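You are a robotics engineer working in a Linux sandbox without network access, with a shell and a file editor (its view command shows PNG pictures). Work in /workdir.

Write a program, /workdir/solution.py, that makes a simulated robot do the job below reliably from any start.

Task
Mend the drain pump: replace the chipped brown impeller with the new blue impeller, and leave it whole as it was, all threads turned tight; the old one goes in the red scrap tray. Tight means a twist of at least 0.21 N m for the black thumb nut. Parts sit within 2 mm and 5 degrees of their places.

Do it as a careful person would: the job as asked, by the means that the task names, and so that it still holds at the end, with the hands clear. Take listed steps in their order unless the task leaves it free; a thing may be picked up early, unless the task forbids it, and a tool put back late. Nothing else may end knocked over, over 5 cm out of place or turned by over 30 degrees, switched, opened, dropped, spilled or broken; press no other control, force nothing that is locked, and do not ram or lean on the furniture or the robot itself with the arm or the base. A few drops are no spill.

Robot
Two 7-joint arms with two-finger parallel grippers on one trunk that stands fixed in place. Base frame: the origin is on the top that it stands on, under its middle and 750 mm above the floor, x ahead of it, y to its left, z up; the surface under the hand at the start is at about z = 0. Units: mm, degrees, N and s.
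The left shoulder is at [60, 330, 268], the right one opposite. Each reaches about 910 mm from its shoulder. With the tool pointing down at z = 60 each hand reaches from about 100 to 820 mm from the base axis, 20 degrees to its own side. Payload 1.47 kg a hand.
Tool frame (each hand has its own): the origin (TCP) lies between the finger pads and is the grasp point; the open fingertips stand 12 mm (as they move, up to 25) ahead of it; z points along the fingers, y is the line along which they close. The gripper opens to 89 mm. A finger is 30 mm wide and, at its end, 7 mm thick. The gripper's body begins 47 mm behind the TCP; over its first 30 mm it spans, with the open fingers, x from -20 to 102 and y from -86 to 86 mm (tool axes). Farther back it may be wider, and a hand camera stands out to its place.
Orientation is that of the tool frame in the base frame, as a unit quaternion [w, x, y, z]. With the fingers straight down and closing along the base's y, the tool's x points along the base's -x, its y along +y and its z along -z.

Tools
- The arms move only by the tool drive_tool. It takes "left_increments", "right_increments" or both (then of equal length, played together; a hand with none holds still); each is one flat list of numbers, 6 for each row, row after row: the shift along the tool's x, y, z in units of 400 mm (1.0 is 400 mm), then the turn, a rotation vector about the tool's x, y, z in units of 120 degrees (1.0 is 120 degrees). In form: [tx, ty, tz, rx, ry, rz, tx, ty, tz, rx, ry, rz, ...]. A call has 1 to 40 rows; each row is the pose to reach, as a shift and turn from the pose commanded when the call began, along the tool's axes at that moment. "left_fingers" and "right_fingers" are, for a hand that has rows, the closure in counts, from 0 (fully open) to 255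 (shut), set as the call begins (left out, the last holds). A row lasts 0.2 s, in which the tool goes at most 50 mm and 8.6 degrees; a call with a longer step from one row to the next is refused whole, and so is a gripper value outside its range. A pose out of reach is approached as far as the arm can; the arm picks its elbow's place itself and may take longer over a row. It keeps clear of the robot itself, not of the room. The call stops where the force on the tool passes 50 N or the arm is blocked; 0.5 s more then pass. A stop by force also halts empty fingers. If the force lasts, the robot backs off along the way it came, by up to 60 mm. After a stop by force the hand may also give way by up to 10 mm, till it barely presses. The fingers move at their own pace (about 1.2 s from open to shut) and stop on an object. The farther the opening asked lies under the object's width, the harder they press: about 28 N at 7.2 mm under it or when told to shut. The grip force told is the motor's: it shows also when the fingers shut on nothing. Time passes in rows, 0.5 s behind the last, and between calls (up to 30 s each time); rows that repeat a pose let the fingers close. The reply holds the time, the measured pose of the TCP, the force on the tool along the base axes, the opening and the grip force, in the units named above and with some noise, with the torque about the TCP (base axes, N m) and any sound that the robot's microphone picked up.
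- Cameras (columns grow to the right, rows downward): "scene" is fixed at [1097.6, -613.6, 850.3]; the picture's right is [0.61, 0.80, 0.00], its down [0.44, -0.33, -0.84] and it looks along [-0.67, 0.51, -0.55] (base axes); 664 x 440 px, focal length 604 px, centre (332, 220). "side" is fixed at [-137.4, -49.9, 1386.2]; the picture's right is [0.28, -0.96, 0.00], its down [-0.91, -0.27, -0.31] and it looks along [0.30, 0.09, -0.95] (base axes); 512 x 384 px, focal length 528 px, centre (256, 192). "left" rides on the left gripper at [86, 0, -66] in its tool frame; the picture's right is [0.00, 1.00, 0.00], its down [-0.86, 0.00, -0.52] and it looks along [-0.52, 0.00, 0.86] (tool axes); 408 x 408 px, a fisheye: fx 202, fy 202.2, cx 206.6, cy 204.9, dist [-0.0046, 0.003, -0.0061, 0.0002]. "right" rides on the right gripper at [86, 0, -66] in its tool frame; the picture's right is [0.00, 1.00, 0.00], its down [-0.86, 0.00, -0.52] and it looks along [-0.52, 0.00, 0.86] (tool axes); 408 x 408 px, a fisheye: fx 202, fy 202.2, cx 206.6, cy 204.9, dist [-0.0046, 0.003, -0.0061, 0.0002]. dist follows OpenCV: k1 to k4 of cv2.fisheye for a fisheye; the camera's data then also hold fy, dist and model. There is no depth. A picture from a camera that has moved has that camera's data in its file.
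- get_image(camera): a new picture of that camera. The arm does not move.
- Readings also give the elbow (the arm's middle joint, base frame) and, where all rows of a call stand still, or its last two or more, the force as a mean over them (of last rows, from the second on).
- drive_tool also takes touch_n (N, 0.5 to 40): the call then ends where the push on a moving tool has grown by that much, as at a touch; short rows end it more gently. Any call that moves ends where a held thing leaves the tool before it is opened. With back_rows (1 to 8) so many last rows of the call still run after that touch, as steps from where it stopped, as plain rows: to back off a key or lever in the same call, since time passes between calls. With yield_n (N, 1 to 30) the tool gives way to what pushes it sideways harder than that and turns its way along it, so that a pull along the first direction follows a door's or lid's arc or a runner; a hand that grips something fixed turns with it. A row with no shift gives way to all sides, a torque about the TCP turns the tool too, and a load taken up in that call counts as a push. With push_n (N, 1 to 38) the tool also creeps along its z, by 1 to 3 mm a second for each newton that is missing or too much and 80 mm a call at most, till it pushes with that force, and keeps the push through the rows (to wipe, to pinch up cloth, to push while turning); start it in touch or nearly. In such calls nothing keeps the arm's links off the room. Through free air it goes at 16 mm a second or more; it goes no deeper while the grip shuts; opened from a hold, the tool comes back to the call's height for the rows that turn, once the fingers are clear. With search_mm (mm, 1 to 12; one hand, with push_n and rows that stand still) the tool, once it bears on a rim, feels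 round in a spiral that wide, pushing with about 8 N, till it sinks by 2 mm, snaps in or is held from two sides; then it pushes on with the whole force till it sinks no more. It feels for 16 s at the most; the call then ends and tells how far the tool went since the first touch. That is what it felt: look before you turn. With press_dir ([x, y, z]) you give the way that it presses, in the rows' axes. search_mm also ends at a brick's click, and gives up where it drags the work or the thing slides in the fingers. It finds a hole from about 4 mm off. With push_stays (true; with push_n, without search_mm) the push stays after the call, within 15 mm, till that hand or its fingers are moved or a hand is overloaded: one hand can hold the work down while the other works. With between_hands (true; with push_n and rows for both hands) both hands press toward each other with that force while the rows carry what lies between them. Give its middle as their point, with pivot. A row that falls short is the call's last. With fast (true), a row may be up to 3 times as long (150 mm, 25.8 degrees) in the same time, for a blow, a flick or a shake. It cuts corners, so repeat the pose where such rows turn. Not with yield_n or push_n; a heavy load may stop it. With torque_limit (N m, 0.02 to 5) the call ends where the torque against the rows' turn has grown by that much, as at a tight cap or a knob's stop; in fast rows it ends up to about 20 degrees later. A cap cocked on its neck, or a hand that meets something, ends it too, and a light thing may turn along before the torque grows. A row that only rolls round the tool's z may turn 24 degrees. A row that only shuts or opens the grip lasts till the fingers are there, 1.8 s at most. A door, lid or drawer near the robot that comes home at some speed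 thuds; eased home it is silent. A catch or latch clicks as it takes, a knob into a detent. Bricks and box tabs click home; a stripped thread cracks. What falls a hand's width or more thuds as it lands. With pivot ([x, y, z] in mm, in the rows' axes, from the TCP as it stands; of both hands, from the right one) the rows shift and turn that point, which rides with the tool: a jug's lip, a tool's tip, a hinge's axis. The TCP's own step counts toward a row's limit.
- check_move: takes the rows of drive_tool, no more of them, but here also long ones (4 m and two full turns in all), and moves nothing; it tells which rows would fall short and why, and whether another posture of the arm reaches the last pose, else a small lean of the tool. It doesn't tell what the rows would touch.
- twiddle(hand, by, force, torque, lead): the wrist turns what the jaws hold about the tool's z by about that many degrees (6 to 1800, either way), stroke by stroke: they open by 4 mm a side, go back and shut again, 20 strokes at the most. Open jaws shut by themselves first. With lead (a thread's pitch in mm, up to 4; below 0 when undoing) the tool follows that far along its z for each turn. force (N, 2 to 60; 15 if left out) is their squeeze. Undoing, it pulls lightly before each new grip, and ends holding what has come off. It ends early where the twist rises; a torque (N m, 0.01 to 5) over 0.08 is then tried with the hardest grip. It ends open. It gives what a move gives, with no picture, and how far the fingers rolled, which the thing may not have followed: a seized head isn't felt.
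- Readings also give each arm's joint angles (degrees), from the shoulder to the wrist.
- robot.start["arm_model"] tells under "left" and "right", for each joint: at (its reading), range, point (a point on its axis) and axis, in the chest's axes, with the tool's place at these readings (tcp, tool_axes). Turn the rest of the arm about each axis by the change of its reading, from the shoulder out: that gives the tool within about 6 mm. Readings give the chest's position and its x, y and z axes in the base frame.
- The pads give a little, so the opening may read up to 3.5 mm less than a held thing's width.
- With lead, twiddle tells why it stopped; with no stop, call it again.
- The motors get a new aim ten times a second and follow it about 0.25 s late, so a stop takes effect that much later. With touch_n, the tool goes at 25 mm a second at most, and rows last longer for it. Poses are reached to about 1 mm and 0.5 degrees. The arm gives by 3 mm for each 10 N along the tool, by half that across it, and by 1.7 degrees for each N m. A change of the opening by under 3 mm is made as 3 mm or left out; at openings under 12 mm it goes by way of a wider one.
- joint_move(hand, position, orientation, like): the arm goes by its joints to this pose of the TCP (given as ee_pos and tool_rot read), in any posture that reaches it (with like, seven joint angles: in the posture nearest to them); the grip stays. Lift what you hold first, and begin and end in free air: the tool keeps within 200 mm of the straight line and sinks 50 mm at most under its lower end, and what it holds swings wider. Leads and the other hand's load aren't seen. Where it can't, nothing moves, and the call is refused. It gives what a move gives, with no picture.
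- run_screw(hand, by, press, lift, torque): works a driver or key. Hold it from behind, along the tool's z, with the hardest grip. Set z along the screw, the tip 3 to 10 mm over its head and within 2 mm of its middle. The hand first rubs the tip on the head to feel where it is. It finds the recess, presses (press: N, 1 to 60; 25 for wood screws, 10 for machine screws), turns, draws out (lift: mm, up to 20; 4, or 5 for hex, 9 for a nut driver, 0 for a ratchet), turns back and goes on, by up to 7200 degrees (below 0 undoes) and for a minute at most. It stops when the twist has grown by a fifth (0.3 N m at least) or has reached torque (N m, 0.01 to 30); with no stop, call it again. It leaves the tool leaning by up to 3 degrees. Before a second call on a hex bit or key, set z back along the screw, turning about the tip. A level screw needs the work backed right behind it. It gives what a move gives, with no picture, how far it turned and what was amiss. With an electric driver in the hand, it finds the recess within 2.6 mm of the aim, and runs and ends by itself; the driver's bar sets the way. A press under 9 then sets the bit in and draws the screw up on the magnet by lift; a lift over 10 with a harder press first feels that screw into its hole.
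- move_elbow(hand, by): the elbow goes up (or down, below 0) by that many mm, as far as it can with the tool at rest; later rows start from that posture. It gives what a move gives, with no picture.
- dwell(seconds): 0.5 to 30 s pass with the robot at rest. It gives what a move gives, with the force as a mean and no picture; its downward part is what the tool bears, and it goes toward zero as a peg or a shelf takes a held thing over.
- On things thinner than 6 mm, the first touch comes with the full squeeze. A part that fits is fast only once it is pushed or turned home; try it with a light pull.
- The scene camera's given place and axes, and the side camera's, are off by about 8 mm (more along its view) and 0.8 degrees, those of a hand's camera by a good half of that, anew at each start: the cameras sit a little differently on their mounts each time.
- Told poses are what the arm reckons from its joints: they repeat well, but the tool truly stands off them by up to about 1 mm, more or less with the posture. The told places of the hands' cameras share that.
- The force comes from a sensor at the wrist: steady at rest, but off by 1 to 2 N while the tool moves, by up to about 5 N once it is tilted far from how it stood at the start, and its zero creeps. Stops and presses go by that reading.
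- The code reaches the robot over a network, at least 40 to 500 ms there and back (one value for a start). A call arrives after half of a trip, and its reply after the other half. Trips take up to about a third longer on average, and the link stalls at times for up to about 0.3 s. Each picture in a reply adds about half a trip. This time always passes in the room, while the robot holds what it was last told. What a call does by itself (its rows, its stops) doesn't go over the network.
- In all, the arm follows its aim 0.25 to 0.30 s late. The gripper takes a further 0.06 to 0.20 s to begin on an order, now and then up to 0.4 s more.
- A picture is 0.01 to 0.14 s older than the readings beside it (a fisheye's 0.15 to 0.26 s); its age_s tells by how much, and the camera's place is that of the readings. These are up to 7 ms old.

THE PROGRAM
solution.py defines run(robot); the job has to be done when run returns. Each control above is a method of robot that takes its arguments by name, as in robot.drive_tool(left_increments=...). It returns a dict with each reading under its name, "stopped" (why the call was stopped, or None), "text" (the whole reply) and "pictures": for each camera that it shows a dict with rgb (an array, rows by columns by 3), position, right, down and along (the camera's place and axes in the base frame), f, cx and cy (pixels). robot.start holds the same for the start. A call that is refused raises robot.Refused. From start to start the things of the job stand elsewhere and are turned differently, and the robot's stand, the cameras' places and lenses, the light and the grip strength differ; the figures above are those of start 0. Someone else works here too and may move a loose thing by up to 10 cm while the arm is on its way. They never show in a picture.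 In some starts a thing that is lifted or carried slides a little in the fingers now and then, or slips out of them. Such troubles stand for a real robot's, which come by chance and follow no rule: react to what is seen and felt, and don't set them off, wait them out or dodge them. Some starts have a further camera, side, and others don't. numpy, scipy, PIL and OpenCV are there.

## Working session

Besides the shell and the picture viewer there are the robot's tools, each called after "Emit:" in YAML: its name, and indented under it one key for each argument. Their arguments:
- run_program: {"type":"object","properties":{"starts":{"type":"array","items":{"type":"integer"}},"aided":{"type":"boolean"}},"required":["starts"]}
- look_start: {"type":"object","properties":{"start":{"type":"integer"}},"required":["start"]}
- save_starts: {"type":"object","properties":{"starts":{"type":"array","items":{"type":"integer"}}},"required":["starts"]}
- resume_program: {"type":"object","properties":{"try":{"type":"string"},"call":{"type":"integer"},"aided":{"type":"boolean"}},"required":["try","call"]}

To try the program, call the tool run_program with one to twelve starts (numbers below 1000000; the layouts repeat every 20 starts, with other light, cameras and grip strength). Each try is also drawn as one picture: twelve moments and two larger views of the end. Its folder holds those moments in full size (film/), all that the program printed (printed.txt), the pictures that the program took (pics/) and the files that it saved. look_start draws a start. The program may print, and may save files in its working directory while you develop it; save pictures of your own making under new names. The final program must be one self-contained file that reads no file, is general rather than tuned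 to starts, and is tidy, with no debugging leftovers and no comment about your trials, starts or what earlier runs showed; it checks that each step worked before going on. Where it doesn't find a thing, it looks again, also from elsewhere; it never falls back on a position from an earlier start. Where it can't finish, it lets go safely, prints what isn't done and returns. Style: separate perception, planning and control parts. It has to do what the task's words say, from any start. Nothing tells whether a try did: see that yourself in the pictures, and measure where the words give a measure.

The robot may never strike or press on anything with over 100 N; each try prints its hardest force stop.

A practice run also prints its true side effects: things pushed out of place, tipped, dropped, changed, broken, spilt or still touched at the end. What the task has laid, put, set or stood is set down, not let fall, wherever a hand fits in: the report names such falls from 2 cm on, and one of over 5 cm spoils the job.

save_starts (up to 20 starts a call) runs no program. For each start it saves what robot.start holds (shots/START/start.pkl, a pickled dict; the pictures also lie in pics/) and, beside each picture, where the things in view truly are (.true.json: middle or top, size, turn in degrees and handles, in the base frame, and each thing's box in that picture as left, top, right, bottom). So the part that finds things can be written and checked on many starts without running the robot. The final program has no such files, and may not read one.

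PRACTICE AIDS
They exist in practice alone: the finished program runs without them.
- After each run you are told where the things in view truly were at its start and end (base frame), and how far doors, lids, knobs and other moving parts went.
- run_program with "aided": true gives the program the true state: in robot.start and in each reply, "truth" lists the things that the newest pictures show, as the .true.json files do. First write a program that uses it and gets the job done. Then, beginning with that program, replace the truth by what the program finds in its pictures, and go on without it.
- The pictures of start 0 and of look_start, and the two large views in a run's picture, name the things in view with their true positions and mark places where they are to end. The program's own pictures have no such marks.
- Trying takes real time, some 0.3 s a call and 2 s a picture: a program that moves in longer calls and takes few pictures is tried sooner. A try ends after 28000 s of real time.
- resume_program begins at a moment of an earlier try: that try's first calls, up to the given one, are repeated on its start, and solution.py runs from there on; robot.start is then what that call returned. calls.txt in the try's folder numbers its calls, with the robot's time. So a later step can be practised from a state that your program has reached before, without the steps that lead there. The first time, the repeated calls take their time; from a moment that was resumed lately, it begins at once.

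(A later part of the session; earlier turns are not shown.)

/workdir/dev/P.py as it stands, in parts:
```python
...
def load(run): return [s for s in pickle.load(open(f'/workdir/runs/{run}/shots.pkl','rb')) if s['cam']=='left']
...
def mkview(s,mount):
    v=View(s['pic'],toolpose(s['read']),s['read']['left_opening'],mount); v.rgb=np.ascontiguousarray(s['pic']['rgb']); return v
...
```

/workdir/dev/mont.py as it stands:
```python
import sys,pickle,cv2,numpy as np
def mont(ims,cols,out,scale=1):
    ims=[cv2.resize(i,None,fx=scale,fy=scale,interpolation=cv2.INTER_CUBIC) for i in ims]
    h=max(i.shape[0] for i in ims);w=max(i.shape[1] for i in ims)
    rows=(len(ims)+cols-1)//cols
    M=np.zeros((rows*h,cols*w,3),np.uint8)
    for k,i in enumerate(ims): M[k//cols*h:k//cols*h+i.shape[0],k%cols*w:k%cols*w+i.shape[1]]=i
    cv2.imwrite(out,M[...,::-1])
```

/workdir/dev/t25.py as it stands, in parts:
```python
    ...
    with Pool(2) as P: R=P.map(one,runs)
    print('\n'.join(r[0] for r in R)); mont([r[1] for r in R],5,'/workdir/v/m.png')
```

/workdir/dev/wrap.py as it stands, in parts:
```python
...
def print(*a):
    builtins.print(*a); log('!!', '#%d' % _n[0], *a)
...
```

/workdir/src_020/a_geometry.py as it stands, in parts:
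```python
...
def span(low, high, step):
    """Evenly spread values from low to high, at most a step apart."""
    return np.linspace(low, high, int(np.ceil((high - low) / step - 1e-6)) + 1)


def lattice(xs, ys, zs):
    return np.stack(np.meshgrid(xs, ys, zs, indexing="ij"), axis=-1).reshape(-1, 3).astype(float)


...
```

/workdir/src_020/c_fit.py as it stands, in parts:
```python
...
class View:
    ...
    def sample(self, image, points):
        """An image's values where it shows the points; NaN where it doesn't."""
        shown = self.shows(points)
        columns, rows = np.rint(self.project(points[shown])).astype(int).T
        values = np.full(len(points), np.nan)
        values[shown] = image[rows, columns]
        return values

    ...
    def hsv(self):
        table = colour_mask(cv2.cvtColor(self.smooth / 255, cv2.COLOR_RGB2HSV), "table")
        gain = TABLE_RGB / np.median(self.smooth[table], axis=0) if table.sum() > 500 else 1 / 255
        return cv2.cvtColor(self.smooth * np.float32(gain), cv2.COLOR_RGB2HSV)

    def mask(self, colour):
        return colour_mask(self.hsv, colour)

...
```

Emit:
run_program:
  starts: [41,75,67,76,83,88,93,95,81,84,90,97]
  aided: true

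```text
start 41: the program ran to its end; ended at 1213 s after 352 calls; force stops 0; side effects: none; picture: runs/020_start41/film.png
truly, at the start (base frame, mm): pump motor middle [218.0, -201.0, 59.0], turned -35.0 degrees; new blue impeller middle [242.0, 74.0, 18.0], turned 22.0 degrees; pump cover middle [208.0, -210.0, 98.0], turned -35.0 degrees; black thumb nut middle [170.0, -168.0, 114.0], turned -35.0 degrees; black thumb nut middle [260.0, -230.0, 114.0], turned -35.0 degrees; chipped brown impeller middle [218.0, -201.0, 82.0], turned -35.0 degrees; scrap top [267.0, 269.0, 4.0], turned -86.0 degrees; pump parts board middle [299.0, 49.0, 4.0], turned -80.0 degrees; drain pump leaflet middle [550.0, 90.0, 133.0], turned -90.0 degrees; bagged beige trousers middle [352.0, -573.0, 29.0], turned -103.0 degrees; open laundry bag middle [365.0, -577.0, 21.0]; perfume spray bottle middle [629.0, -307.0, 29.0], turned 173.0 degrees; folded sarong middle [353.0, -574.0, 9.0], turned -103.0 degrees
truly, at the end (base frame, mm): pump motor middle [218.0, -201.0, 59.0], turned -35.0 degrees; new blue impeller middle [218.0, -201.0, 82.0], turned -35.0 degrees; pump cover middle [208.0, -210.0, 98.0], turned -34.0 degrees; black thumb nut middle [170.0, -168.0, 114.0], turned -55.0 degrees; black thumb nut middle [261.0, -230.0, 114.0], turned -37.0 degrees; chipped brown impeller middle [266.0, 269.0, 14.0], turned -150.0 degrees; scrap top [267.0, 269.0, 4.0], turned -86.0 degrees; drain pump leaflet middle [550.0, 90.0, 133.0], turned -90.0 degrees; pump parts board middle [299.0, 49.0, 4.0], turned -80.0 degrees; red scrap tray middle [267.0, 269.0, 15.0], turned -86.0 degrees; bagged beige trousers middle [352.0, -573.0, 29.0], turned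 -103.0 degrees; open laundry bag middle [365.0, -577.0, 21.0]; folded sarong middle [353.0, -574.0, 9.0], turned -103.0 degrees
The pump is mended.

start 75: the program ran to its end; ended at 1169 s after 335 calls; force stops 0; side effects: none; picture: runs/020_start75/film.png
truly, at the start (base frame, mm): pump motor middle [250.0, -139.0, 59.0], turned -138.0 degrees; new blue impeller middle [325.0, 23.0, 18.0], turned 108.0 degrees; pump cover middle [243.0, -127.0, 98.0], turned -138.0 degrees; black thumb nut middle [293.0, -100.0, 114.0], turned -138.0 degrees; black thumb nut middle [211.0, -173.0, 114.0], turned -138.0 degrees; chipped brown impeller middle [250.0, -139.0, 82.0], turned -138.0 degrees; scrap top [299.0, 316.0, 4.0], turned -104.0 degrees; drain pump leaflet middle [598.0, 114.0, 133.0], turned -93.0 degrees; pump parts board middle [347.0, 78.0, 4.0], turned -93.0 degrees; perfume spray bottle middle [679.0, -257.0, 29.0], turned 173.0 degrees; bagged beige trousers middle [402.0, -523.0, 29.0], turned -103.0 degrees; open laundry bag middle [415.0, -527.0, 21.0]; folded sarong middle [403.0, -524.0, 9.0], turned -103.0 degrees; red scrap tray middle [299.0, 316.0, 15.0], turned -104.0 degrees; paper slip middle [674.0, -420.0, 1.0], its own corners [[666.0, -379.0, 0.0], [638.0, -443.0, 0.0], [682.0, -462.0, 0.0], [710.0, -398.0, 0.0]], 100% lying open
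truly, at the end (base frame, mm): pump motor middle [249.0, -136.0, 59.0], turned -137.0 degrees; new blue impeller middle [249.0, -137.0, 82.0], turned 133.0 degrees; pump cover middle [242.0, -125.0, 98.0], turned -137.0 degrees; black thumb nut middle [291.0, -96.0, 114.0], turned 137.0 degrees; black thumb nut middle [211.0, -172.0, 114.0], turned 135.0 degrees; chipped brown impeller middle [300.0, 316.0, 14.0], turned 135.0 degrees; scrap top [299.0, 316.0, 4.0], turned -104.0 degrees; pump parts board middle [347.0, 78.0, 4.0], turned -93.0 degrees; drain pump leaflet middle [598.0, 114.0, 133.0], turned -93.0 degrees; red scrap tray middle [299.0, 316.0, 15.0], turned -104.0 degrees; bagged beige trousers middle [402.0, -523.0, 29.0], turned -103.0 degrees; open laundry bag middle [415.0, -527.0, 21.0]; folded sarong middle [403.0, -524.0, 9.0], turned -103.0 degrees
The pump is mended.

start 67: the program ran to its end; ended at 1300 s after 347 calls; force stops 0; side effects: none; picture: runs/020_start67/film.png
truly, at the start (base frame, mm): pump motor middle [179.0, -165.0, 59.0], turned -89.0 degrees; new blue impeller middle [200.0, 4.0, 18.0], turned 159.0 degrees; pump cover middle [166.0, -163.0, 98.0], turned -89.0 degrees; black thumb nut middle [178.0, -107.0, 114.0], turned -89.0 degrees; black thumb nut middle [180.0, -217.0, 114.0], turned -89.0 degrees; chipped brown impeller middle [179.0, -165.0, 82.0], turned -89.0 degrees; scrap top [208.0, 242.0, 4.0], turned -95.0 degrees; drain pump leaflet middle [490.0, 93.0, 133.0], turned -88.0 degrees; bagged beige trousers middle [302.0, -573.0, 29.0], turned -103.0 degrees; open laundry bag middle [315.0, -577.0, 21.0]; pump parts board middle [212.0, 53.0, 4.0], turned -87.0 degrees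; folded sarong middle [303.0, -574.0, 9.0], turned -103.0 degrees; perfume spray bottle middle [579.0, -307.0, 29.0], turned 173.0 degrees; paper slip middle [574.0, -470.0, 1.0], its own corners [[566.0, -428.0, 0.0], [538.0, -493.0, 0.0], [582.0, -512.0, 0.0], [610.0, -448.0, 0.0]], 100% lying open; perfume bottle trigger middle [612.0, -238.0, 29.0], turned to -0.0 degrees (shut 0.0, open 16.0)
truly, at the end (base frame, mm): pump motor middle [179.0, -165.0, 59.0], turned -89.0 degrees; new blue impeller middle [179.0, -165.0, 82.0], turned 92.0 degrees; pump cover middle [165.0, -163.0, 98.0], turned -89.0 degrees; black thumb nut middle [177.0, -107.0, 114.0], turned -149.0 degrees; black thumb nut middle [180.0, -217.0, 114.0], turned 171.0 degrees; chipped brown impeller middle [228.0, 239.0, 14.0], turned -175.0 degrees; scrap top [208.0, 242.0, 4.0], turned -95.0 degrees; drain pump leaflet middle [490.0, 93.0, 133.0], turned -88.0 degrees; pump parts board middle [212.0, 53.0, 4.0], turned -87.0 degrees; bagged beige trousers middle [302.0, -573.0, 29.0], turned -103.0 degrees; red scrap tray middle [208.0, 242.0, 15.0], turned -95.0 degrees; open laundry bag middle [315.0, -577.0, 21.0]; folded sarong middle [303.0, -574.0, 9.0], turned -103.0 degrees
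truly, parts that move: perfume bottle trigger turns from 0 (shut) to 16 (open) degrees: -0 at the start, -0 to -0 on the way, -0 at the end
Trying to find the pump, the board and the tray: the pump, the board or the tray is not to be seen.
The pump is mended.

start 76: the program ran to its end; ended at 1192 s after 336 calls; force stops 0; side effects: none; picture: runs/020_start76/film.png
truly, at the start (base frame, mm): pump motor middle [217.0, -235.0, 59.0], turned -59.0 degrees; new blue impeller middle [227.0, 67.0, 18.0], turned -167.0 degrees; pump cover middle [204.0, -239.0, 98.0], turned -59.0 degrees; black thumb nut middle [187.0, -185.0, 114.0], turned -59.0 degrees; black thumb nut middle [244.0, -280.0, 114.0], turned -59.0 degrees; scrap top [260.0, 252.0, 4.0], turned -110.0 degrees; bagged beige trousers middle [352.0, -573.0, 29.0], turned -103.0 degrees; open laundry bag middle [365.0, -577.0, 21.0]; drain pump leaflet middle [544.0, 116.0, 133.0], turned -94.0 degrees; folded sarong middle [353.0, -574.0, 9.0], turned -103.0 degrees; pump parts board middle [290.0, 40.0, 4.0], turned -90.0 degrees; perfume spray bottle middle [629.0, -307.0, 29.0], turned 173.0 degrees; paper slip middle [624.0, -470.0, 1.0], its own corners [[616.0, -428.0, 0.0], [588.0, -493.0, 0.0], [632.0, -512.0, 0.0], [660.0, -448.0, 0.0]], 100% lying open; perfume bottle trigger middle [662.0, -238.0, 29.0], turned to -0.0 degrees (shut 0.0, open 16.0)
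truly, at the end (base frame, mm): pump motor middle [217.0, -235.0, 59.0], turned -59.0 degrees; new blue impeller middle [217.0, -235.0, 82.0], turned 121.0 degrees; pump cover middle [204.0, -240.0, 98.0], turned -59.0 degrees; black thumb nut middle [187.0, -185.0, 114.0], turned -122.0 degrees; black thumb nut middle [244.0, -280.0, 114.0], turned -29.0 degrees; chipped brown impeller middle [261.0, 254.0, 14.0], turned -165.0 degrees; scrap top [260.0, 252.0, 4.0], turned -110.0 degrees; drain pump leaflet middle [544.0, 116.0, 133.0], turned -94.0 degrees; pump parts board middle [290.0, 40.0, 4.0], turned -90.0 degrees; red scrap tray middle [260.0, 252.0, 15.0], turned -110.0 degrees; bagged beige trousers middle [352.0, -573.0, 29.0], turned -103.0 degrees; open laundry bag middle [365.0, -577.0, 21.0]; folded sarong middle [353.0, -574.0, 9.0], turned -103.0 degrees
truly, parts that move: perfume bottle trigger turns from 0 (shut) to 16 (open) degrees: -0 at the start, -0 to -0 on the way, -0 at the end
The pump is mended.

start 83: the program ran to its end; ended at 1247 s after 343 calls; force stops 0; side effects: none; picture: runs/020_start83/film.png
truly, at the start (base frame, mm): pump motor middle [328.0, -230.0, 59.0], turned -144.0 degrees; new blue impeller middle [250.0, 26.0, 18.0], turned 130.0 degrees; pump cover middle [323.0, -217.0, 98.0], turned -144.0 degrees; black thumb nut middle [375.0, -196.0, 114.0], turned -144.0 degrees; black thumb nut middle [286.0, -260.0, 114.0], turned -144.0 degrees; chipped brown impeller middle [328.0, -230.0, 82.0], turned -144.0 degrees; scrap top [262.0, 259.0, 4.0], turned -78.0 degrees; drain pump leaflet middle [564.0, 76.0, 133.0], turned -90.0 degrees; bagged beige trousers middle [352.0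, -573.0, 29.0], turned -103.0 degrees; open laundry bag middle [365.0, -577.0, 21.0]; pump parts board middle [246.0, 22.0, 4.0], turned -82.0 degrees; folded sarong middle [353.0, -574.0, 9.0], turned -103.0 degrees; perfume spray bottle middle [629.0, -307.0, 29.0], turned 173.0 degrees; perfume bottle trigger middle [662.0, -238.0, 29.0], turned to -0.0 degrees (shut 0.0, open 16.0)
truly, at the end (base frame, mm): pump motor middle [324.0, -228.0, 59.0], turned -147.0 degrees; new blue impeller middle [323.0, -228.0, 82.0], turned 123.0 degrees; pump cover middle [319.0, -215.0, 98.0], turned -147.0 degrees; black thumb nut middle [372.0, -196.0, 114.0], turned 169.0 degrees; black thumb nut middle [280.0, -256.0, 114.0], turned 139.0 degrees; chipped brown impeller middle [261.0, 258.0, 14.0], turned 45.0 degrees; scrap top [262.0, 259.0, 4.0], turned -78.0 degrees; drain pump leaflet middle [564.0, 76.0, 133.0], turned -90.0 degrees; red scrap tray middle [262.0, 259.0, 15.0], turned -78.0 degrees; pump parts board middle [246.0, 22.0, 4.0], turned -82.0 degrees; bagged beige trousers middle [352.0, -573.0, 29.0], turned -103.0 degrees; open laundry bag middle [365.0, -577.0, 21.0]; folded sarong middle [353.0, -574.0, 9.0], turned -103.0 degrees
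truly, parts that move: perfume bottle trigger turns from 0 (shut) to 16 (open) degrees: -0 at the start, -0 to -0 on the way, -0 at the end
The pump is mended.

start 88: the program ran to its end; ended at 1418 s after 382 calls; force stops 0; side effects: none; picture: runs/020_start88/film.png
truly, at the start (base frame, mm): pump motor middle [162.0, -151.0, 59.0], turned -141.0 degrees; new blue impeller middle [213.0, 33.0, 18.0], turned 53.0 degrees; pump cover middle [155.0, -139.0, 98.0], turned -141.0 degrees; black thumb nut middle [207.0, -115.0, 114.0], turned -141.0 degrees; black thumb nut middle [121.0, -184.0, 114.0], turned -141.0 degrees; chipped brown impeller middle [162.0, -151.0, 82.0], turned -141.0 degrees; scrap top [217.0, 294.0, 4.0], turned -87.0 degrees; drain pump leaflet middle [504.0, 97.0, 133.0], turned -88.0 degrees; perfume spray bottle middle [579.0, -257.0, 29.0], turned 173.0 degrees; bagged beige trousers middle [302.0, -523.0, 29.0], turned -103.0 degrees; open laundry bag middle [315.0, -527.0, 21.0]; folded sarong middle [303.0, -524.0, 9.0], turned -103.0 degrees; paper slip middle [574.0, -420.0, 1.0], its own corners [[566.0, -379.0, 0.0], [538.0, -443.0, 0.0], [582.0, -462.0, 0.0], [610.0, -398.0, 0.0]], 100% lying open; pump parts board middle [235.0, 107.0, 4.0], turned -87.0 degrees; perfume bottle trigger middle [612.0, -188.0, 29.0], turned to -0.0 degrees (shut 0.0, open 16.0)
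truly, at the end (base frame, mm): pump motor middle [161.0, -149.0, 59.0], turned -141.0 degrees; new blue impeller middle [161.0, -150.0, 82.0], turned 130.0 degrees; pump cover middle [156.0, -137.0, 98.0], turned -141.0 degrees; black thumb nut middle [207.0, -113.0, 114.0], turned 165.0 degrees; black thumb nut middle [121.0, -182.0, 114.0], turned -79.0 degrees; chipped brown impeller middle [237.0, 294.0, 14.0], turned 180.0 degrees; scrap top [217.0, 294.0, 4.0], turned -87.0 degrees; drain pump leaflet middle [504.0, 97.0, 133.0], turned -88.0 degrees; pump parts board middle [235.0, 107.0, 4.0], turned -87.0 degrees; red scrap tray middle [217.0, 294.0, 15.0], turned -87.0 degrees; bagged beige trousers middle [302.0, -523.0, 29.0], turned -103.0 degrees; open laundry bag middle [315.0, -527.0, 21.0]; folded sarong middle [303.0, -524.0, 9.0], turned -103.0 degrees
truly, parts that move: perfume bottle trigger turns from 0 (shut) to 16 (open) degrees: -0 at the start, -0 to -0 on the way, -0 at the end
Trying to put the brown impeller in the scrap tray: the brown impeller slipped out of the fingers.
The pump is mended.

start 93: the program ran to its end; ended at 1425 s after 403 calls; force stops 0; side effects: none; picture: runs/020_start93/film.png
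truly, at the start (base frame, mm): pump motor middle [238.0, -147.0, 59.0], turned -142.0 degrees; new blue impeller middle [237.0, 77.0, 18.0], turned 108.0 degrees; pump cover middle [232.0, -135.0, 98.0], turned -142.0 degrees; black thumb nut middle [283.0, -112.0, 114.0], turned -142.0 degrees; black thumb nut middle [197.0, -180.0, 114.0], turned -142.0 degrees; chipped brown impeller middle [238.0, -147.0, 82.0], turned -142.0 degrees; scrap top [259.0, 293.0, 4.0], turned -90.0 degrees; drain pump leaflet middle [553.0, 115.0, 133.0], turned -93.0 degrees; pump parts board middle [288.0, 87.0, 4.0], turned -78.0 degrees; bagged beige trousers middle [352.0, -523.0, 29.0], turned -103.0 degrees; open laundry bag middle [365.0, -527.0, 21.0]; folded sarong middle [353.0, -524.0, 9.0], turned -103.0 degrees; red scrap tray middle [259.0, 293.0, 15.0], turned -90.0 degrees; perfume spray bottle middle [629.0, -257.0, 29.0], turned 173.0 degrees; paper slip middle [624.0, -420.0, 1.0], its own corners [[616.0, -379.0, 0.0], [588.0, -443.0, 0.0], [632.0, -462.0, 0.0], [660.0, -398.0, 0.0]], 100% lying open
truly, at the end (base frame, mm): pump motor middle [232.0, -144.0, 59.0], turned -146.0 degrees; new blue impeller middle [232.0, -144.0, 82.0], turned 124.0 degrees; pump cover middle [227.0, -132.0, 98.0], turned -146.0 degrees; black thumb nut middle [280.0, -111.0, 114.0], turned 147.0 degrees; black thumb nut middle [189.0, -173.0, 114.0], turned 105.0 degrees; chipped brown impeller middle [281.0, 292.0, 14.0], turned 0.0 degrees; scrap top [259.0, 293.0, 4.0], turned -90.0 degrees; drain pump leaflet middle [553.0, 115.0, 133.0], turned -93.0 degrees; pump parts board middle [288.0, 87.0, 4.0], turned -78.0 degrees; red scrap tray middle [259.0, 293.0, 15.0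], turned -90.0 degrees; bagged beige trousers middle [352.0, -523.0, 29.0], turned -103.0 degrees; open laundry bag middle [365.0, -527.0, 21.0]; folded sarong middle [353.0, -524.0, 9.0], turned -103.0 degrees
Trying to put the cover back: the hand can't get at the place of the cover.
Trying to put the cover back: the cover slipped out of the fingers.
Trying to put the cover back: the hand can't get at the place of the cover.
The pump is mended.

start 95: the program ran to its end; ended at 1234 s after 335 calls; force stops 0; side effects: none; picture: runs/020_start95/film.png
truly, at the start (base frame, mm): pump motor middle [250.0, -139.0, 59.0], turned -138.0 degrees; new blue impeller middle [325.0, 23.0, 18.0], turned 108.0 degrees; pump cover middle [243.0, -127.0, 98.0], turned -138.0 degrees; black thumb nut middle [293.0, -100.0, 114.0], turned -138.0 degrees; black thumb nut middle [211.0, -173.0, 114.0], turned -138.0 degrees; chipped brown impeller middle [250.0, -139.0, 82.0], turned -138.0 degrees; scrap top [299.0, 316.0, 4.0], turned -104.0 degrees; drain pump leaflet middle [598.0, 114.0, 133.0], turned -93.0 degrees; pump parts board middle [347.0, 78.0, 4.0], turned -93.0 degrees; bagged beige trousers middle [402.0, -523.0, 29.0], turned -103.0 degrees; open laundry bag middle [415.0, -527.0, 21.0]; folded sarong middle [403.0, -524.0, 9.0], turned -103.0 degrees; perfume spray bottle middle [679.0, -257.0, 29.0], turned 173.0 degrees; red scrap tray middle [299.0, 316.0, 15.0], turned -104.0 degrees
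truly, at the end (base frame, mm): pump motor middle [250.0, -139.0, 59.0], turned -138.0 degrees; new blue impeller middle [250.0, -139.0, 82.0], turned 132.0 degrees; pump cover middle [243.0, -127.0, 98.0], turned -138.0 degrees; black thumb nut middle [293.0, -100.0, 114.0], turned 160.0 degrees; black thumb nut middle [211.0, -173.0, 114.0], turned 152.0 degrees; chipped brown impeller middle [299.0, 315.0, 14.0], turned 30.0 degrees; scrap top [299.0, 316.0, 4.0], turned -104.0 degrees; pump parts board middle [347.0, 78.0, 4.0], turned -93.0 degrees; drain pump leaflet middle [598.0, 114.0, 133.0], turned -93.0 degrees; red scrap tray middle [299.0, 316.0, 15.0], turned -104.0 degrees; bagged beige trousers middle [402.0, -523.0, 29.0], turned -103.0 degrees; open laundry bag middle [415.0, -527.0, 21.0]; folded sarong middle [403.0, -524.0, 9.0], turned -103.0 degrees
The pump is mended.

start 81: the program ran to its end; ended at 1157 s after 347 calls; force stops 0; side effects: none; picture: runs/020_start81/film.png
truly, at the start (base frame, mm): pump motor middle [218.0, -201.0, 59.0], turned -35.0 degrees; new blue impeller middle [242.0, 74.0, 18.0], turned 22.0 degrees; pump cover middle [208.0, -210.0, 98.0], turned -35.0 degrees; black thumb nut middle [170.0, -168.0, 114.0], turned -35.0 degrees; black thumb nut middle [260.0, -230.0, 114.0], turned -35.0 degrees; chipped brown impeller middle [218.0, -201.0, 82.0], turned -35.0 degrees; scrap top [267.0, 269.0, 4.0], turned -86.0 degrees; drain pump leaflet middle [550.0, 90.0, 133.0], turned -90.0 degrees; pump parts board middle [299.0, 49.0, 4.0], turned -80.0 degrees; perfume bottle trigger middle [662.0, -238.0, 29.0], turned to -0.0 degrees (shut 0.0, open 16.0); bagged beige trousers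 middle [352.0, -573.0, 29.0], turned -103.0 degrees; open laundry bag middle [365.0, -577.0, 21.0]; perfume spray bottle middle [629.0, -307.0, 29.0], turned 173.0 degrees; folded sarong middle [353.0, -574.0, 9.0], turned -103.0 degrees
truly, at the end (base frame, mm): pump motor middle [218.0, -201.0, 59.0], turned -35.0 degrees; new blue impeller middle [218.0, -201.0, 82.0], turned -35.0 degrees; pump cover middle [208.0, -210.0, 98.0], turned -35.0 degrees; black thumb nut middle [170.0, -168.0, 114.0], turned -86.0 degrees; black thumb nut middle [260.0, -231.0, 114.0], turned -75.0 degrees; chipped brown impeller middle [266.0, 269.0, 14.0], turned -150.0 degrees; scrap top [267.0, 269.0, 4.0], turned -86.0 degrees; drain pump leaflet middle [550.0, 90.0, 133.0], turned -90.0 degrees; pump parts board middle [299.0, 49.0, 4.0], turned -80.0 degrees; red scrap tray middle [267.0, 269.0, 15.0], turned -86.0 degrees; bagged beige trousers middle [352.0, -573.0, 29.0], turned -103.0 degrees; open laundry bag middle [365.0, -577.0, 21.0]; folded sarong middle [353.0, -574.0, 9.0], turned -103.0 degrees
truly, parts that move: perfume bottle trigger turns from 0 (shut) to 16 (open) degrees: -0 at the start, -0 to -0 on the way, -0 at the end
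The pump is mended.

start 84: the program ran to its end; ended at 1224 s after 333 calls; force stops 0; side effects: none; picture: runs/020_start84/film.png
truly, at the start (base frame, mm): pump motor middle [225.0, -263.0, 59.0], turned -98.0 degrees; new blue impeller middle [189.0, -5.0, 18.0], turned 91.0 degrees; pump cover middle [212.0, -258.0, 98.0], turned -98.0 degrees; black thumb nut middle [232.0, -206.0, 114.0], turned -98.0 degrees; black thumb nut middle [218.0, -315.0, 114.0], turned -98.0 degrees; scrap top [261.0, 214.0, 4.0], turned -85.0 degrees; drain pump leaflet middle [552.0, 69.0, 133.0], turned -94.0 degrees; bagged beige trousers middle [352.0, -573.0, 29.0], turned -103.0 degrees; open laundry bag middle [365.0, -577.0, 21.0]; folded sarong middle [353.0, -574.0, 9.0], turned -103.0 degrees; pump parts board middle [279.0, 26.0, 4.0], turned -98.0 degrees; perfume bottle trigger middle [662.0, -238.0, 29.0], turned to -0.0 degrees (shut 0.0, open 16.0)
truly, at the end (base frame, mm): pump motor middle [226.0, -262.0, 59.0], turned -97.0 degrees; new blue impeller middle [226.0, -262.0, 82.0], turned 173.0 degrees; pump cover middle [213.0, -258.0, 98.0], turned -97.0 degrees; black thumb nut middle [233.0, -204.0, 114.0], turned -113.0 degrees; black thumb nut middle [220.0, -314.0, 114.0], turned -62.0 degrees; chipped brown impeller middle [262.0, 214.0, 14.0], turned -135.0 degrees; scrap top [261.0, 214.0, 4.0], turned -85.0 degrees; drain pump leaflet middle [552.0, 69.0, 133.0], turned -94.0 degrees; red scrap tray middle [261.0, 214.0, 15.0], turned -85.0 degrees; pump parts board middle [279.0, 26.0, 4.0], turned -98.0 degrees; bagged beige trousers middle [352.0, -573.0, 29.0], turned -103.0 degrees; open laundry bag middle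 [366.0, -577.0, 21.0]; folded sarong middle [353.0, -574.0, 9.0], turned -103.0 degrees
truly, parts that move: perfume bottle trigger turns from 0 (shut) to 16 (open) degrees: -0 at the start, -0 to -0 on the way, -0 at the end
The pump is mended.

start 90: the program ran to its end; ended at 512 s after 93 calls; force stops 0; side effects: none; picture: runs/020_start90/film.png
truly, at the start (base frame, mm): pump motor middle [334.0, -239.0, 59.0], turned -103.0 degrees; new blue impeller middle [258.0, 16.0, 18.0], turned -13.0 degrees; pump cover middle [322.0, -233.0, 98.0], turned -103.0 degrees; black thumb nut middle [347.0, -182.0, 114.0], turned -103.0 degrees; black thumb nut middle [323.0, -290.0, 114.0], turned -103.0 degrees; chipped brown impeller middle [334.0, -239.0, 82.0], turned -103.0 degrees; scrap top [249.0, 243.0, 4.0], turned -96.0 degrees; drain pump leaflet middle [544.0, 58.0, 133.0], turned -84.0 degrees; bagged beige trousers middle [352.0, -573.0, 29.0], turned -103.0 degrees; open laundry bag middle [365.0, -577.0, 21.0]; folded sarong middle [353.0, -574.0, 9.0], turned -103.0 degrees; pump parts board middle [261.0, 49.0, 4.0], turned -86.0 degrees; perfume spray bottle middle [629.0, -307.0, 29.0], turned 173.0 degrees; paper slip middle [624.0, -470.0, 1.0], its own corners [[616.0, -428.0, 0.0], [588.0, -493.0, 0.0], [632.0, -512.0, 0.0], [660.0, -448.0, 0.0]], 100% lying open; perfume bottle trigger middle [662.0, -238.0, 29.0], turned to -0.0 degrees (shut 0.0, open 16.0)
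truly, at the end (base frame, mm): pump motor middle [334.0, -239.0, 59.0], turned -103.0 degrees; new blue impeller middle [258.0, 16.0, 18.0], turned -13.0 degrees; pump cover middle [322.0, -233.0, 98.0], turned -103.0 degrees; black thumb nut middle [347.0, -182.0, 114.0], turned -103.0 degrees; black thumb nut middle [323.0, -290.0, 114.0], turned -103.0 degrees; chipped brown impeller middle [334.0, -239.0, 82.0], turned -103.0 degrees; scrap top [249.0, 243.0, 4.0], turned -96.0 degrees; drain pump leaflet middle [544.0, 58.0, 133.0], turned -84.0 degrees; pump parts board middle [261.0, 49.0, 4.0], turned -86.0 degrees; red scrap tray middle [249.0, 243.0, 15.0], turned -96.0 degrees; bagged beige trousers middle [352.0, -573.0, 29.0], turned -103.0 degrees; open laundry bag middle [365.0, -577.0, 21.0]; folded sarong middle [353.0, -574.0, 9.0], turned -103.0 degrees
truly, parts that move: perfume bottle trigger turns from 0 (shut) to 16 (open) degrees: -0 at the start, -0 to -0 on the way, -0 at the end
Trying to find the pump, the board and the tray: the pump, the board or the tray is not to be seen.
Trying to find the pump, the board and the tray: the pump, the board or the tray is not to be seen.
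Trying to find the pump, the board and the tray: the pump, the board or the tray is not to be seen.
Trying to find the pump, the board and the tray: the pump, the board or the tray is not to be seen.
Trying to find the pump, the board and the tray: the pump, the board or the tray is not to be seen.
Trying to find the pump, the board and the tray: the pump, the board or the tray is not to be seen.
Trying to find the pump, the board and the tray: the pump, the board or the tray is not to be seen.
Trying to find the pump, the board and the tray: the pump, the board or the tray is not to be seen.
Not done: find the pump, the board and the tray; find the blue impeller; take off the first thumb nut; take off the second thumb nut; take off the cover; put the brown impeller in the scrap tray; fit the blue impeller; put the cover back; screw on the first thumb nut; screw on the second thumb nut; check that the first thumb nut is still tight.

start 97: the program ran to its end; ended at 481 s after 94 calls; force stops 0; side effects: none; picture: runs/020_start97/film.png
truly, at the start (base frame, mm): pump motor middle [349.0, -165.0, 59.0], turned -56.0 degrees; new blue impeller middle [208.0, 70.0, 16.0], turned 162.0 degrees; pump cover middle [336.0, -170.0, 98.0], turned -56.0 degrees; black thumb nut middle [316.0, -117.0, 114.0], turned -56.0 degrees; black thumb nut middle [378.0, -208.0, 114.0], turned -56.0 degrees; scrap top [257.0, 232.0, 4.0], turned -90.0 degrees; drain pump leaflet middle [560.0, 50.0, 133.0], turned -90.0 degrees; pump parts board middle [307.0, 47.0, 4.0], turned -91.0 degrees; red scrap tray middle [257.0, 232.0, 15.0], turned -90.0 degrees
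truly, at the end (base frame, mm): pump motor middle [349.0, -165.0, 59.0], turned -56.0 degrees; new blue impeller middle [208.0, 70.0, 16.0], turned 162.0 degrees; pump cover middle [336.0, -170.0, 98.0], turned -56.0 degrees; black thumb nut middle [316.0, -117.0, 114.0], turned -56.0 degrees; black thumb nut middle [378.0, -208.0, 114.0], turned -56.0 degrees; scrap top [257.0, 232.0, 4.0], turned -90.0 degrees; pump parts board middle [307.0, 47.0, 4.0], turned -91.0 degrees; drain pump leaflet middle [560.0, 50.0, 133.0], turned -90.0 degrees; red scrap tray middle [257.0, 232.0, 15.0], turned -90.0 degrees; bagged beige trousers middle [352.0, -573.0, 29.0], turned -103.0 degrees; open laundry bag middle [365.0, -577.0, 21.0]; folded sarong middle [353.0, -574.0, 9.0], turned -103.0 degrees
Trying to find the pump, the board and the tray: the pump, the board or the tray is not to be seen.
Trying to find the pump, the board and the tray: the pump, the board or the tray is not to be seen.
Trying to find the pump, the board and the tray: the pump, the board or the tray is not to be seen.
Trying to find the pump, the board and the tray: the pump, the board or the tray is not to be seen.
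Trying to find the pump, the board and the tray: the pump, the board or the tray is not to be seen.
Trying to find the pump, the board and the tray: the pump, the board or the tray is not to be seen.
Trying to find the pump, the board and the tray: the pump, the board or the tray is not to be seen.
Trying to find the pump, the board and the tray: the pump, the board or the tray is not to be seen.
Not done: find the pump, the board and the tray; find the blue impeller; take off the first thumb nut; take off the second thumb nut; take off the cover; put the brown impeller in the scrap tray; fit the blue impeller; put the cover back; screw on the first thumb nut; screw on the second thumb nut; check that the first thumb nut is still tight.
```

```bash
cd /workdir; for r in 90 97 67; do echo == $r; grep -v "^#.*drive\|check" runs/020_start$r/log.txt | cut -c1-170 | head -34; done; sed -n 1,150p src/c_fit.py
```

```text
== 90
== make room for the left arm #0 w0
#4 t13 w12 joint R0 position=[326.0, -755.0, 347.0] like=[115.0, -20.0, -172.0, 70.0, 0.0, 105.0, 0.0] -> [326.2 -754.5 346.9] y122.3 t165.2 F [-0.1, -0.4, -0.1] Tz -0.01
== find the pump, the board and the tray #4 w12
#6 pic0 motor 334,-239,59 -103 0; blue 258,16,18 -13 0; cover 322,-233,98 -103 0; nut 347,-182,114 -103 0; nut 323,-290,114 -103 0; brown 334,-239,82 -103 0
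#8 pic1 motor 334,-239,59 -103 0; blue 258,16,18 -13 0; cover 322,-233,98 -103 0; nut 347,-182,114 -103 0; nut 323,-290,114 -103 0; brown 334,-239,82 -103 0
  * find_pump [346.7 -243.2 0.0] y-102.4 t0.0ag 0.28 0.33 5.3s
  * find_rectangle woodNone 0.1s
  * find_rectangle red[255.3 236.3 0.0] y84.5 t0.0ag 0.37 0.62 0.1s
  * find_leaflet [449.7 46.2 0.0] y5.7 t0.0ag 0.53 0.65 0.4s
#10 pic2 motor 334,-239,59 -103 0; blue 258,16,18 -13 0; cover 322,-233,98 -103 0; nut 347,-182,114 -103 0; nut 323,-290,114 -103 0; brown 334,-239,82 -103 0
  * find_pump [346.7 -243.2 0.0] y-102.4 t0.0ag 0.28 0.33 0.28 7.2s
  * find_rectangle woodNone 0.2s
  * find_rectangle red[255.3 236.3 0.0] y84.5 t0.0ag 0.37 0.62 0.39 0.2s
  * find_leaflet [449.1 45.8 0.0] y5.4 t0.0ag 0.54 0.61 0.56 0.6s
#12 pic3 motor 334,-239,59 -103 0; blue 258,16,18 -13 0; cover 322,-233,98 -103 0; nut 347,-182,114 -103 0; nut 323,-290,114 -103 0; brown 334,-239,82 -103 0
  * find_pump [346.7 -243.2 0.0] y-102.4 t0.0ag 0.28 0.33 0.28 0.42 9.6s
  * find_rectangle woodNone 0.3s
  * find_rectangle red[255.3 236.3 0.0] y84.5 t0.0ag 0.37 0.62 0.39 0.55 0.2s
  * find_leaflet [449.3 46.7 0.0] y5.6 t0.0ag 0.57 0.60 0.52 0.71 0.7s
#14 pic4 motor 334,-239,59 -103 0; blue 258,16,18 -13 0; cover 322,-233,98 -103 0; nut 347,-182,114 -103 0; nut 323,-290,114 -103 0; brown 334,-239,82 -103 0
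  * find_pump [344.4 -241.4 0.0] y-102.2 t0.0ag 0.33 0.41 0.34 0.47 0.40 11.7s
  * find_rectangle woodNone 0.3s
  * find_rectangle red[255.3 236.3 0.0] y84.5 t0.0ag 0.37 0.62 0.39 0.55 0.36 0.3s
  * find_leaflet None 0.8s
!! #14 Trying to find the pump, the board and the tray: the pump, the board or the tray is not to be seen.
#17 pic5 motor 334,-239,59 -103 0; blue 258,16,18 -13 0; cover 322,-233,98 -103 0; nut 347,-182,114 -103 0; nut 323,-290,114 -103 0; brown 334,-239,82 -103 0
#19 pic6 motor 334,-239,59 -103 0; blue 258,16,18 -13 0; cover 322,-233,98 -103 0; nut 347,-182,114 -103 0; nut 323,-290,114 -103 0; brown 334,-239,82 -103 0
  * find_pump [346.6 -243.1 0.0] y-102.3 t0.0ag 0.29 0.34 4.4s
  * find_rectangle woodNone 0.1s
  * find_rectangle red[255.2 235.8 0.0] y84.9 t0.0ag 0.36 0.63 0.1s
  * find_leaflet [449.6 44.9 0.0] y5.6 t0.0ag 0.49 0.67 0.4s
#21 pic7 motor 334,-239,59 -103 0; blue 258,16,18 -13 0; cover 322,-233,98 -103 0; nut 347,-182,114 -103 0; nut 323,-290,114 -103 0; brown 334,-239,82 -103 0
  * find_pump [346.6 -243.1 0.0] y-102.3 t0.0ag 0.29 0.34 0.28 6.6s
  * find_rectangle woodNone 0.2s
== 97
== make room for the left arm #0 w0
#5 t14 w11 joint R0 position=[326.0, -755.0, 347.0] like=[115.0, -20.0, -172.0, 70.0, 0.0, 105.0, 0.0] -> [326.2 -754.8 347.1] y122.4 t165.1 F [0.2, 0.4, -0.2] Tz 0.02 op
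== find the pump, the board and the tray #5 w11
#7 pic0 motor 349,-165,59 -56 0; blue 208,70,16 162 19; cover 336,-170,98 -56 0; nut 316,-117,114 -56 0; nut 378,-208,114 -56 0
#9 pic1 motor 349,-165,59 -56 0; blue 208,70,16 162 19; cover 336,-170,98 -56 0; nut 316,-117,114 -56 0; nut 378,-208,114 -56 0
  * find_pump [351.9 -164.1 0.0] y-55.5 t0.0ag 0.42 0.50 5.2s
  * find_rectangle woodNone 0.1s
  * find_rectangle red[257.9 228.6 0.0] y90.2 t0.0ag 0.44 0.62 0.1s
  * find_leaflet [460.5 49.6 0.0] y0.3 t0.0ag 0.62 0.70 0.4s
#11 pic2 motor 349,-165,59 -56 0; blue 208,70,16 162 19; cover 336,-170,98 -56 0; nut 316,-117,114 -56 0; nut 378,-208,114 -56 0
  * find_pump [351.9 -164.1 0.0] y-55.5 t0.0ag 0.42 0.50 0.39 7.7s
  * find_rectangle woodNone 0.1s
  * find_rectangle red[257.9 228.6 0.0] y90.2 t0.0ag 0.44 0.62 0.38 0.2s
  * find_leaflet [459.9 49.5 0.0] y0.1 t0.0ag 0.64 0.64 0.54 0.6s
#13 pic3 motor 349,-165,59 -56 0; blue 208,70,16 162 19; cover 336,-170,98 -56 0; nut 316,-117,114 -56 0; nut 378,-208,114 -56 0
  * find_pump [351.9 -164.1 0.0] y-55.5 t0.0ag 0.42 0.50 0.39 0.56 9.9s
  * find_rectangle woodNone 0.2s
  * find_rectangle red[257.9 228.6 0.0] y90.2 t0.0ag 0.44 0.62 0.38 0.56 0.2s
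  * find_leaflet [460.3 49.8 0.0] y0.4 t0.0ag 0.64 0.66 0.48 0.74 0.7s
#15 pic4 motor 349,-165,59 -56 0; blue 208,70,16 162 19; cover 336,-170,98 -56 0; nut 316,-117,114 -56 0; nut 378,-208,114 -56 0
  * find_pump [351.9 -164.1 0.0] y-55.5 t0.0ag 0.42 0.50 0.39 0.56 0.48 11.8s
  * find_rectangle woodNone 0.2s
  * find_rectangle red[257.9 228.6 0.0] y90.2 t0.0ag 0.44 0.62 0.38 0.56 0.40 0.3s
  * find_leaflet [461.0 49.9 0.0] y0.3 t0.0ag 0.59 0.70 0.42 0.75 0.52 0.8s
!! #15 Trying to find the pump, the board and the tray: the pump, the board or the tray is not to be seen.
#18 pic5 motor 349,-165,59 -56 0; blue 208,70,16 162 19; cover 336,-170,98 -56 0; nut 316,-117,114 -56 0; nut 378,-208,114 -56 0
#20 pic6 motor 349,-165,59 -56 0; blue 208,70,16 162 19; cover 336,-170,98 -56 0; nut 316,-117,114 -56 0; nut 378,-208,114 -56 0
  * find_pump [351.8 -164.4 0.0] y-55.5 t0.0ag 0.42 0.52 4.6s
  * find_rectangle woodNone 0.1s
  * find_rectangle red[257.7 228.5 0.0] y89.9 t0.0ag 0.44 0.64 0.1s
  * find_leaflet [460.6 49.9 0.0] y0.3 t0.0ag 0.60 0.67 0.4s
#22 pic7 motor 349,-165,59 -56 0; blue 208,70,16 162 19; cover 336,-170,98 -56 0; nut 316,-117,114 -56 0; nut 378,-208,114 -56 0
  * find_pump [351.8 -164.4 0.0] y-55.5 t0.0ag 0.42 0.52 0.41 6.7s
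  * find_rectangle woodNone 0.1s
== 67
== make room for the left arm #0 w0
#4 t12 w11 joint R0 position=[326.0, -755.0, 347.0] like=[115.0, -20.0, -172.0, 70.0, 0.0, 105.0, 0.0] -> [326.4 -755.3 347.5] y122.7 t164.9 F [0.2, 0.3, 0.6] Tz 0.01 op 
== find the pump, the board and the tray #4 w11
#6 pic0 motor 179,-165,59 -89 0; blue 200,4,18 159 0; cover 166,-163,98 -89 0; nut 178,-107,114 -89 0; nut 180,-217,114 -89 0; brown 179,-165,82 -89 0
#8 pic1 motor 179,-165,59 -89 0; blue 200,4,18 159 0; cover 166,-163,98 -89 0; nut 178,-107,114 -89 0; nut 180,-217,114 -89 0; brown 179,-165,82 -89 0
  * find_pump [180.1 -165.5 0.0] y-88.4 t0.0ag 0.64 0.41 5.3s
  * find_rectangle woodNone 0.1s
  * find_rectangle red[206.6 237.2 0.0] y85.5 t0.0ag 0.43 0.56 0.1s
  * find_leaflet None 0.4s
#10 pic2 motor 179,-165,59 -89 0; blue 200,4,18 159 0; cover 166,-163,98 -89 0; nut 178,-107,114 -89 0; nut 180,-217,114 -89 0; brown 179,-165,82 -89 0
  * find_pump [180.1 -165.5 0.0] y-88.4 t0.0ag 0.64 0.41 0.46 6.9s
  * find_rectangle woodNone 0.1s
  * find_rectangle red[196.3 229.5 0.0] y86.1 t0.0ag 0.45 0.27 0.58 0.2s
  * find_leaflet None 0.5s
#12 pic3 motor 179,-165,59 -89 0; blue 200,4,18 159 0; cover 166,-163,98 -89 0; nut 178,-107,114 -89 0; nut 180,-217,114 -89 0; brown 179,-165,82 -89 0
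  * find_pump [184.6 -161.6 0.0] y-87.9 t0.0ag 0.37 0.68 0.29 0.74 9.3s
  * find_rectangle woodNone 0.2s
  * find_rectangle red[205.1 240.6 0.0] y85.6 t0.0ag 0.32 0.37 0.30 0.66 0.2s
  * find_leaflet [391.3 91.8 0.0] y3.0 t0.0ag 0.33 0.61 0.55 0.78 0.8s
#14 pic4 motor 179,-165,59 -89 0; blue 200,4,18 159 0; cover 166,-163,98 -89 0; nut 178,-107,114 -89 0; nut 180,-217,114 -89 0; brown 179,-165,82 -89 0
  * find_pump [184.6 -161.6 0.0] y-87.9 t0.0ag 0.37 0.68 0.29 0.74 0.50 11.4s
  * find_rectangle woodNone 0.2s
  * find_rectangle red[205.1 240.6 0.0] y85.6 t0.0ag 0.32 0.37 0.30 0.66 0.36 0.3s
  * find_leaflet None 0.9s
!! #14 Trying to find the pump, the board and the tray: the pump, the board or the tray is not to be seen.
#17 pic5 motor 179,-165,59 -89 0; blue 200,4,18 159 0; cover 166,-163,98 -89 0; nut 178,-107,114 -89 0; nut 180,-217,114 -89 0; brown 179,-165,82 -89 0
#19 pic6 motor 179,-165,59 -89 0; blue 200,4,18 159 0; cover 166,-163,98 -89 0; nut 178,-107,114 -89 0; nut 180,-217,114 -89 0; brown 179,-165,82 -89 0
  * find_pump [179.7 -165.5 0.0] y-88.4 t0.0ag 0.63 0.40 4.6s
  * find_rectangle wood[212.2 52.5 0.0] y93.4 t0.0ag 0.41 0.61 0.1s
  * find_rectangle red[206.4 237.7 0.0] y85.5 t0.0ag 0.43 0.54 0.1s
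  * find_leaflet None 0.4s
#22 pic7 motor 179,-165,59 -89 0; blue 200,4,18 159 0; cover 166,-163,98 -89 0; nut 178,-107,114 -89 0; nut 180,-217,114 -89 0; brown 179,-165,82 -89 0
#25 pic8 motor 179,-165,59 -89 0; blue 200,4,18 159 0; cover 166,-163,98 -89 0; nut 178,-107,114 -89 0; nut 180,-217,114 -89 0; brown 179,-165,82 -89 0
#28 pic9 motor 179,-165,59 -89 0; blue 200,4,18 159 0; cover 166,-163,98 -89 0; nut 178,-107,114 -89 0; nut 180,-217,114 -89 0; brown 179,-165,82 -89 0
# =============================================================================
# Perception: pictures, and fitting models to their edges
# =============================================================================

PICTURE_RADIUS = 216
GRIPPER_BODY_ROW = 308
EDGE_CONTRAST = 2.5
MOUNT_SIGMA = np.array([5.0, 5.0, 6.0, 0.7, 0.7, 0.7])

# Pictures are balanced so that the table top has TABLE_RGB. A colour is then a
# hue, its tolerance, a range of saturation and a range of brightness.
TABLE_RGB = np.float32([0.33, 0.26, 0.45])
COLOURS = {
    "table": (262, 24, (0.24, 0.65), (0.10, 1.00)),
    "wood": (30, 9, (0.25, 0.52), (0.20, 1.50)),
    "red": (3, 9, (0.42, 1.00), (0.12, 1.50)),
    "metal": (0, 180, (0.00, 0.26), (0.02, 2.50)),
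    "blue": (218, 13, (0.35, 1.00), (0.07, 1.20)),
    "brown": (29, 10, (0.48, 0.90), (0.07, 0.58)),
    "grey": (0, 180, (0.00, 0.20), (0.04, 0.68)),
    "black": (0, 180, (0.00, 0.20), (0.02, 0.37)),
}


def colour_mask(hsv, colour):
    hue, tolerance, saturation, brightness = COLOURS[colour]
    return ((np.abs(wrap(hsv[..., 0] - hue)) <= tolerance)
            & (hsv[..., 1] >= saturation[0]) & (hsv[..., 1] <= saturation[1])
            & (hsv[..., 2] >= brightness[0]) & (hsv[..., 2] <= brightness[1]))


class View:
    """One picture of the hand camera.

    `mount` corrects the told camera by a shift and a turn in its own axes; all
    views share the one array.
    """

    def __init__(self, picture, tool, opening, mount):
        self.tool, self.mount = tool, mount
        self.told = shift(*picture["position"])
        self.told[:3, :3] = Rotation.from_matrix(np.column_stack(
            [picture["right"], picture["down"], picture["along"]])).as_matrix()
        self.focal = np.array([picture["f"], picture.get("fy", picture["f"])])
        self.centre = np.array([picture["cx"], picture["cy"]])
        self.distortion = np.r_[np.asarray(picture["dist"], float)[::-1], 1]
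        self.smooth = cv2.GaussianBlur(np.array(picture["rgb"], np.float32), (0, 0), 0.6)
        self.blockers = Shape().plus(fingers_shape(round(opening)), tool)

    def from_tool(self):
        """This view with the tool's frame in place of the base frame."""
        view = copy.copy(self)
        view.tool, view.told = np.eye(4), inverse(self.tool) @ self.told
        view.blockers = Shape().plus(self.blockers, inverse(self.tool))
        return view

    def behind(self, shape, pose):
        """This view, knowing that a further shape stands in it."""
        view = copy.copy(self)
        view.blockers = self.blockers.plus(shape, pose)
        return view

    def camera(self, mount=None):
        mount = self.mount if mount is None else mount
        return self.told @ shift(*mount[:3]) @ turn(*mount[3:])

    @property
    def eye(self):
        return self.camera()[:3, 3]

    def project(self, points, mount=None):
        local = apply(inverse(self.camera(mount)), points)
        radius = np.maximum(np.hypot(local[..., 0], local[..., 1]), 1e-9)
        angle = np.arctan2(radius, local[..., 2])
        bent = angle * np.polyval(self.distortion, np.minimum(angle, 1.5) ** 2)
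        return self.centre + local[..., :2] * (bent / radius)[..., None] * self.focal

    def at_height(self, pixels, z):
        """The points at height z that pixels show."""
        offset = (np.asarray(pixels) - self.centre) / self.focal
        angle = bent = np.maximum(np.linalg.norm(offset, axis=-1, keepdims=True), 1e-9)
        for _ in range(4):
            angle = bent / np.polyval(self.distortion, angle ** 2)
        rays = np.concatenate([np.sin(angle) * offset / bent, np.cos(angle)], axis=-1)
        rays = rays @ self.camera()[:3, :3].T
        return self.eye + rays * ((z - self.eye[2]) / np.minimum(rays[..., 2], -0.05))[..., None]

    def shows(self, points):
        """Which points lie in the picture and not behind the hand or another blocker."""
        pixels = self.project(points)
        shown = ((np.linalg.norm(pixels - self.centre, axis=1) < PICTURE_RADIUS)
                 & (pixels > 4).all(axis=1) & (pixels[:, 0] < self.smooth.shape[1] - 5)
                 & (pixels[:, 1] < GRIPPER_BODY_ROW))
        shown[shown] = ~self.blockers.hides(self.eye, points[shown])
        return shown

    def sample(self, image, points):
        """An image's values where it shows the points; NaN where it doesn't."""
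        shown = self.shows(points)
        columns, rows = np.rint(self.project(points[shown])).astype(int).T
        values = np.full(len(points), np.nan)
        values[shown] = image[rows, columns]
        return values

    @cached_property
    def hsv(self):
        table = colour_mask(cv2.cvtColor(self.smooth / 255, cv2.COLOR_RGB2HSV), "table")
        gain = TABLE_RGB / np.median(self.smooth[table], axis=0) if table.sum() > 500 else 1 / 255
        return cv2.cvtColor(self.smooth * np.float32(gain), cv2.COLOR_RGB2HSV)

    def mask(self, colour):
        return colour_mask(self.hsv, colour)

    def patch_sizes(self, colour):
        """For each pixel, the angle out to the rim of its patch of that colour."""
        mask = ndimage.binary_closing(self.mask(colour), iterations=2)
        holes, _ = ndimage.label(~mask)
        mask |= (np.bincount(holes.ravel()) < 900)[holes]
        mask[GRIPPER_BODY_ROW:] = False
        return cv2.distanceTransform(mask.astype(np.uint8), cv2.DIST_L2, 5) / self.focal[0]

    def model_edges(self, shape, pose):
        """A shape's visible edge points, with their pixels and their normals there."""
        points, tangents = shape.visible_edges(apply(inverse(pose), self.eye))
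        placed = apply(pose, points)
        pixels = self.project(placed)
        along = self.project(apply(pose, points + 0.2 * tangents)) - pixels
        distance = np.linalg.norm(placed - self.eye, axis=1)
        end_on = np.linalg.norm(along, axis=1) < 0.2 * 0.3 * self.focal[0] / distance
        keep = self.shows(placed) & ~end_on
        return points[keep], pixels[keep], unit(along[keep, ::-1] * [1, -1])

    def nearest_edges(self, pixels, normals, reach):
        """Offsets along the normals to the picture's edges, and how clear these are."""
        steps = np.arange(-reach - 1, reach + 1.01, 0.5)
        grid = pixels[:, None] + steps[None, :, None] * normals[:, None]
        sideways = normals[:, None, ::-1] * [1, -1]
        profile = sum(cv2.remap(self.smooth, (grid + side * sideways).astype(np.float32), None,
                                cv2.INTER_LINEAR) for side in (-0.8, 0, 0.8)) / 3
        slope = np.linalg.norm(profile[:, 2:] - profile[:, :-2], axis=2)
        before, here, after = slope[:, :-2], slope[:, 1:-1], slope[:, 2:]
        steps = steps[2:-2]
        merit = np.sqrt(here) * np.exp(-(steps / reach) ** 2) * ((here >= before) & (here > after))
        best = np.arange(len(pixels)), merit.argmax(axis=1)
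        bend = np.minimum(before[best] - 2 * here[best] + after[best], -1e-6)
        offset = steps[best[1]] + np.clip(0.25 * (before[best] - after[best]) / bend, -0.25, 0.25)
        clarity = here[best] ** 2 / (here[best] ** 2 + (2 * EDGE_CONTRAST) ** 2)
        return offset, clarity * (merit[best] > 0)

    @cached_property
```

```bash
cd /workdir/dev; cat > t33.py <<'E'
from P import *
ims=[]
for run in ('020_start90','020_start97','020_start67'):
    S=load(run)
    for i in (1,4):
        v=mkview(S[i],np.zeros(6)); m=v.mask('wood')
        c={'020_start90':(261,49,8),'020_start97':(307,47,8),'020_start67':(212,53,8)}[run]
        pts=np.array(c)+lattice(span(-70,70,10),span(-70,70,10),(0,))
        hs=np.array([v.sample(v.hsv[...,k],pts) for k in range(3)])
        print(run,i,np.nanpercentile(hs,[10,50,90],axis=1).T.round(2).tolist())
        o=v.rgb.copy(); o[m]=(0,255,0); ims+= [v.rgb,o]
mont(ims,4,'/workdir/v/m.png')
E
python3 t33.py
```

```text
020_start90 1 [[30.05, 31.28, 32.7], [0.35, 0.38, 0.43], [0.46, 0.53, 0.6]]
020_start90 4 [[28.8, 30.39, 31.72], [0.36, 0.38, 0.42], [0.47, 0.51, 0.6]]
020_start97 1 [[27.65, 29.5, 30.84], [0.34, 0.38, 0.42], [0.46, 0.49, 0.54]]
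020_start97 4 [[26.99, 28.27, 29.62], [0.34, 0.36, 0.4], [0.46, 0.54, 0.62]]
020_start67 1 [[27.43, 28.84, 31.47], [0.31, 0.34, 0.39], [0.47, 0.55, 0.6]]
020_start67 4 [[28.13, 30.26, 32.48], [0.33, 0.39, 0.44], [0.42, 0.47, 0.6]]
```

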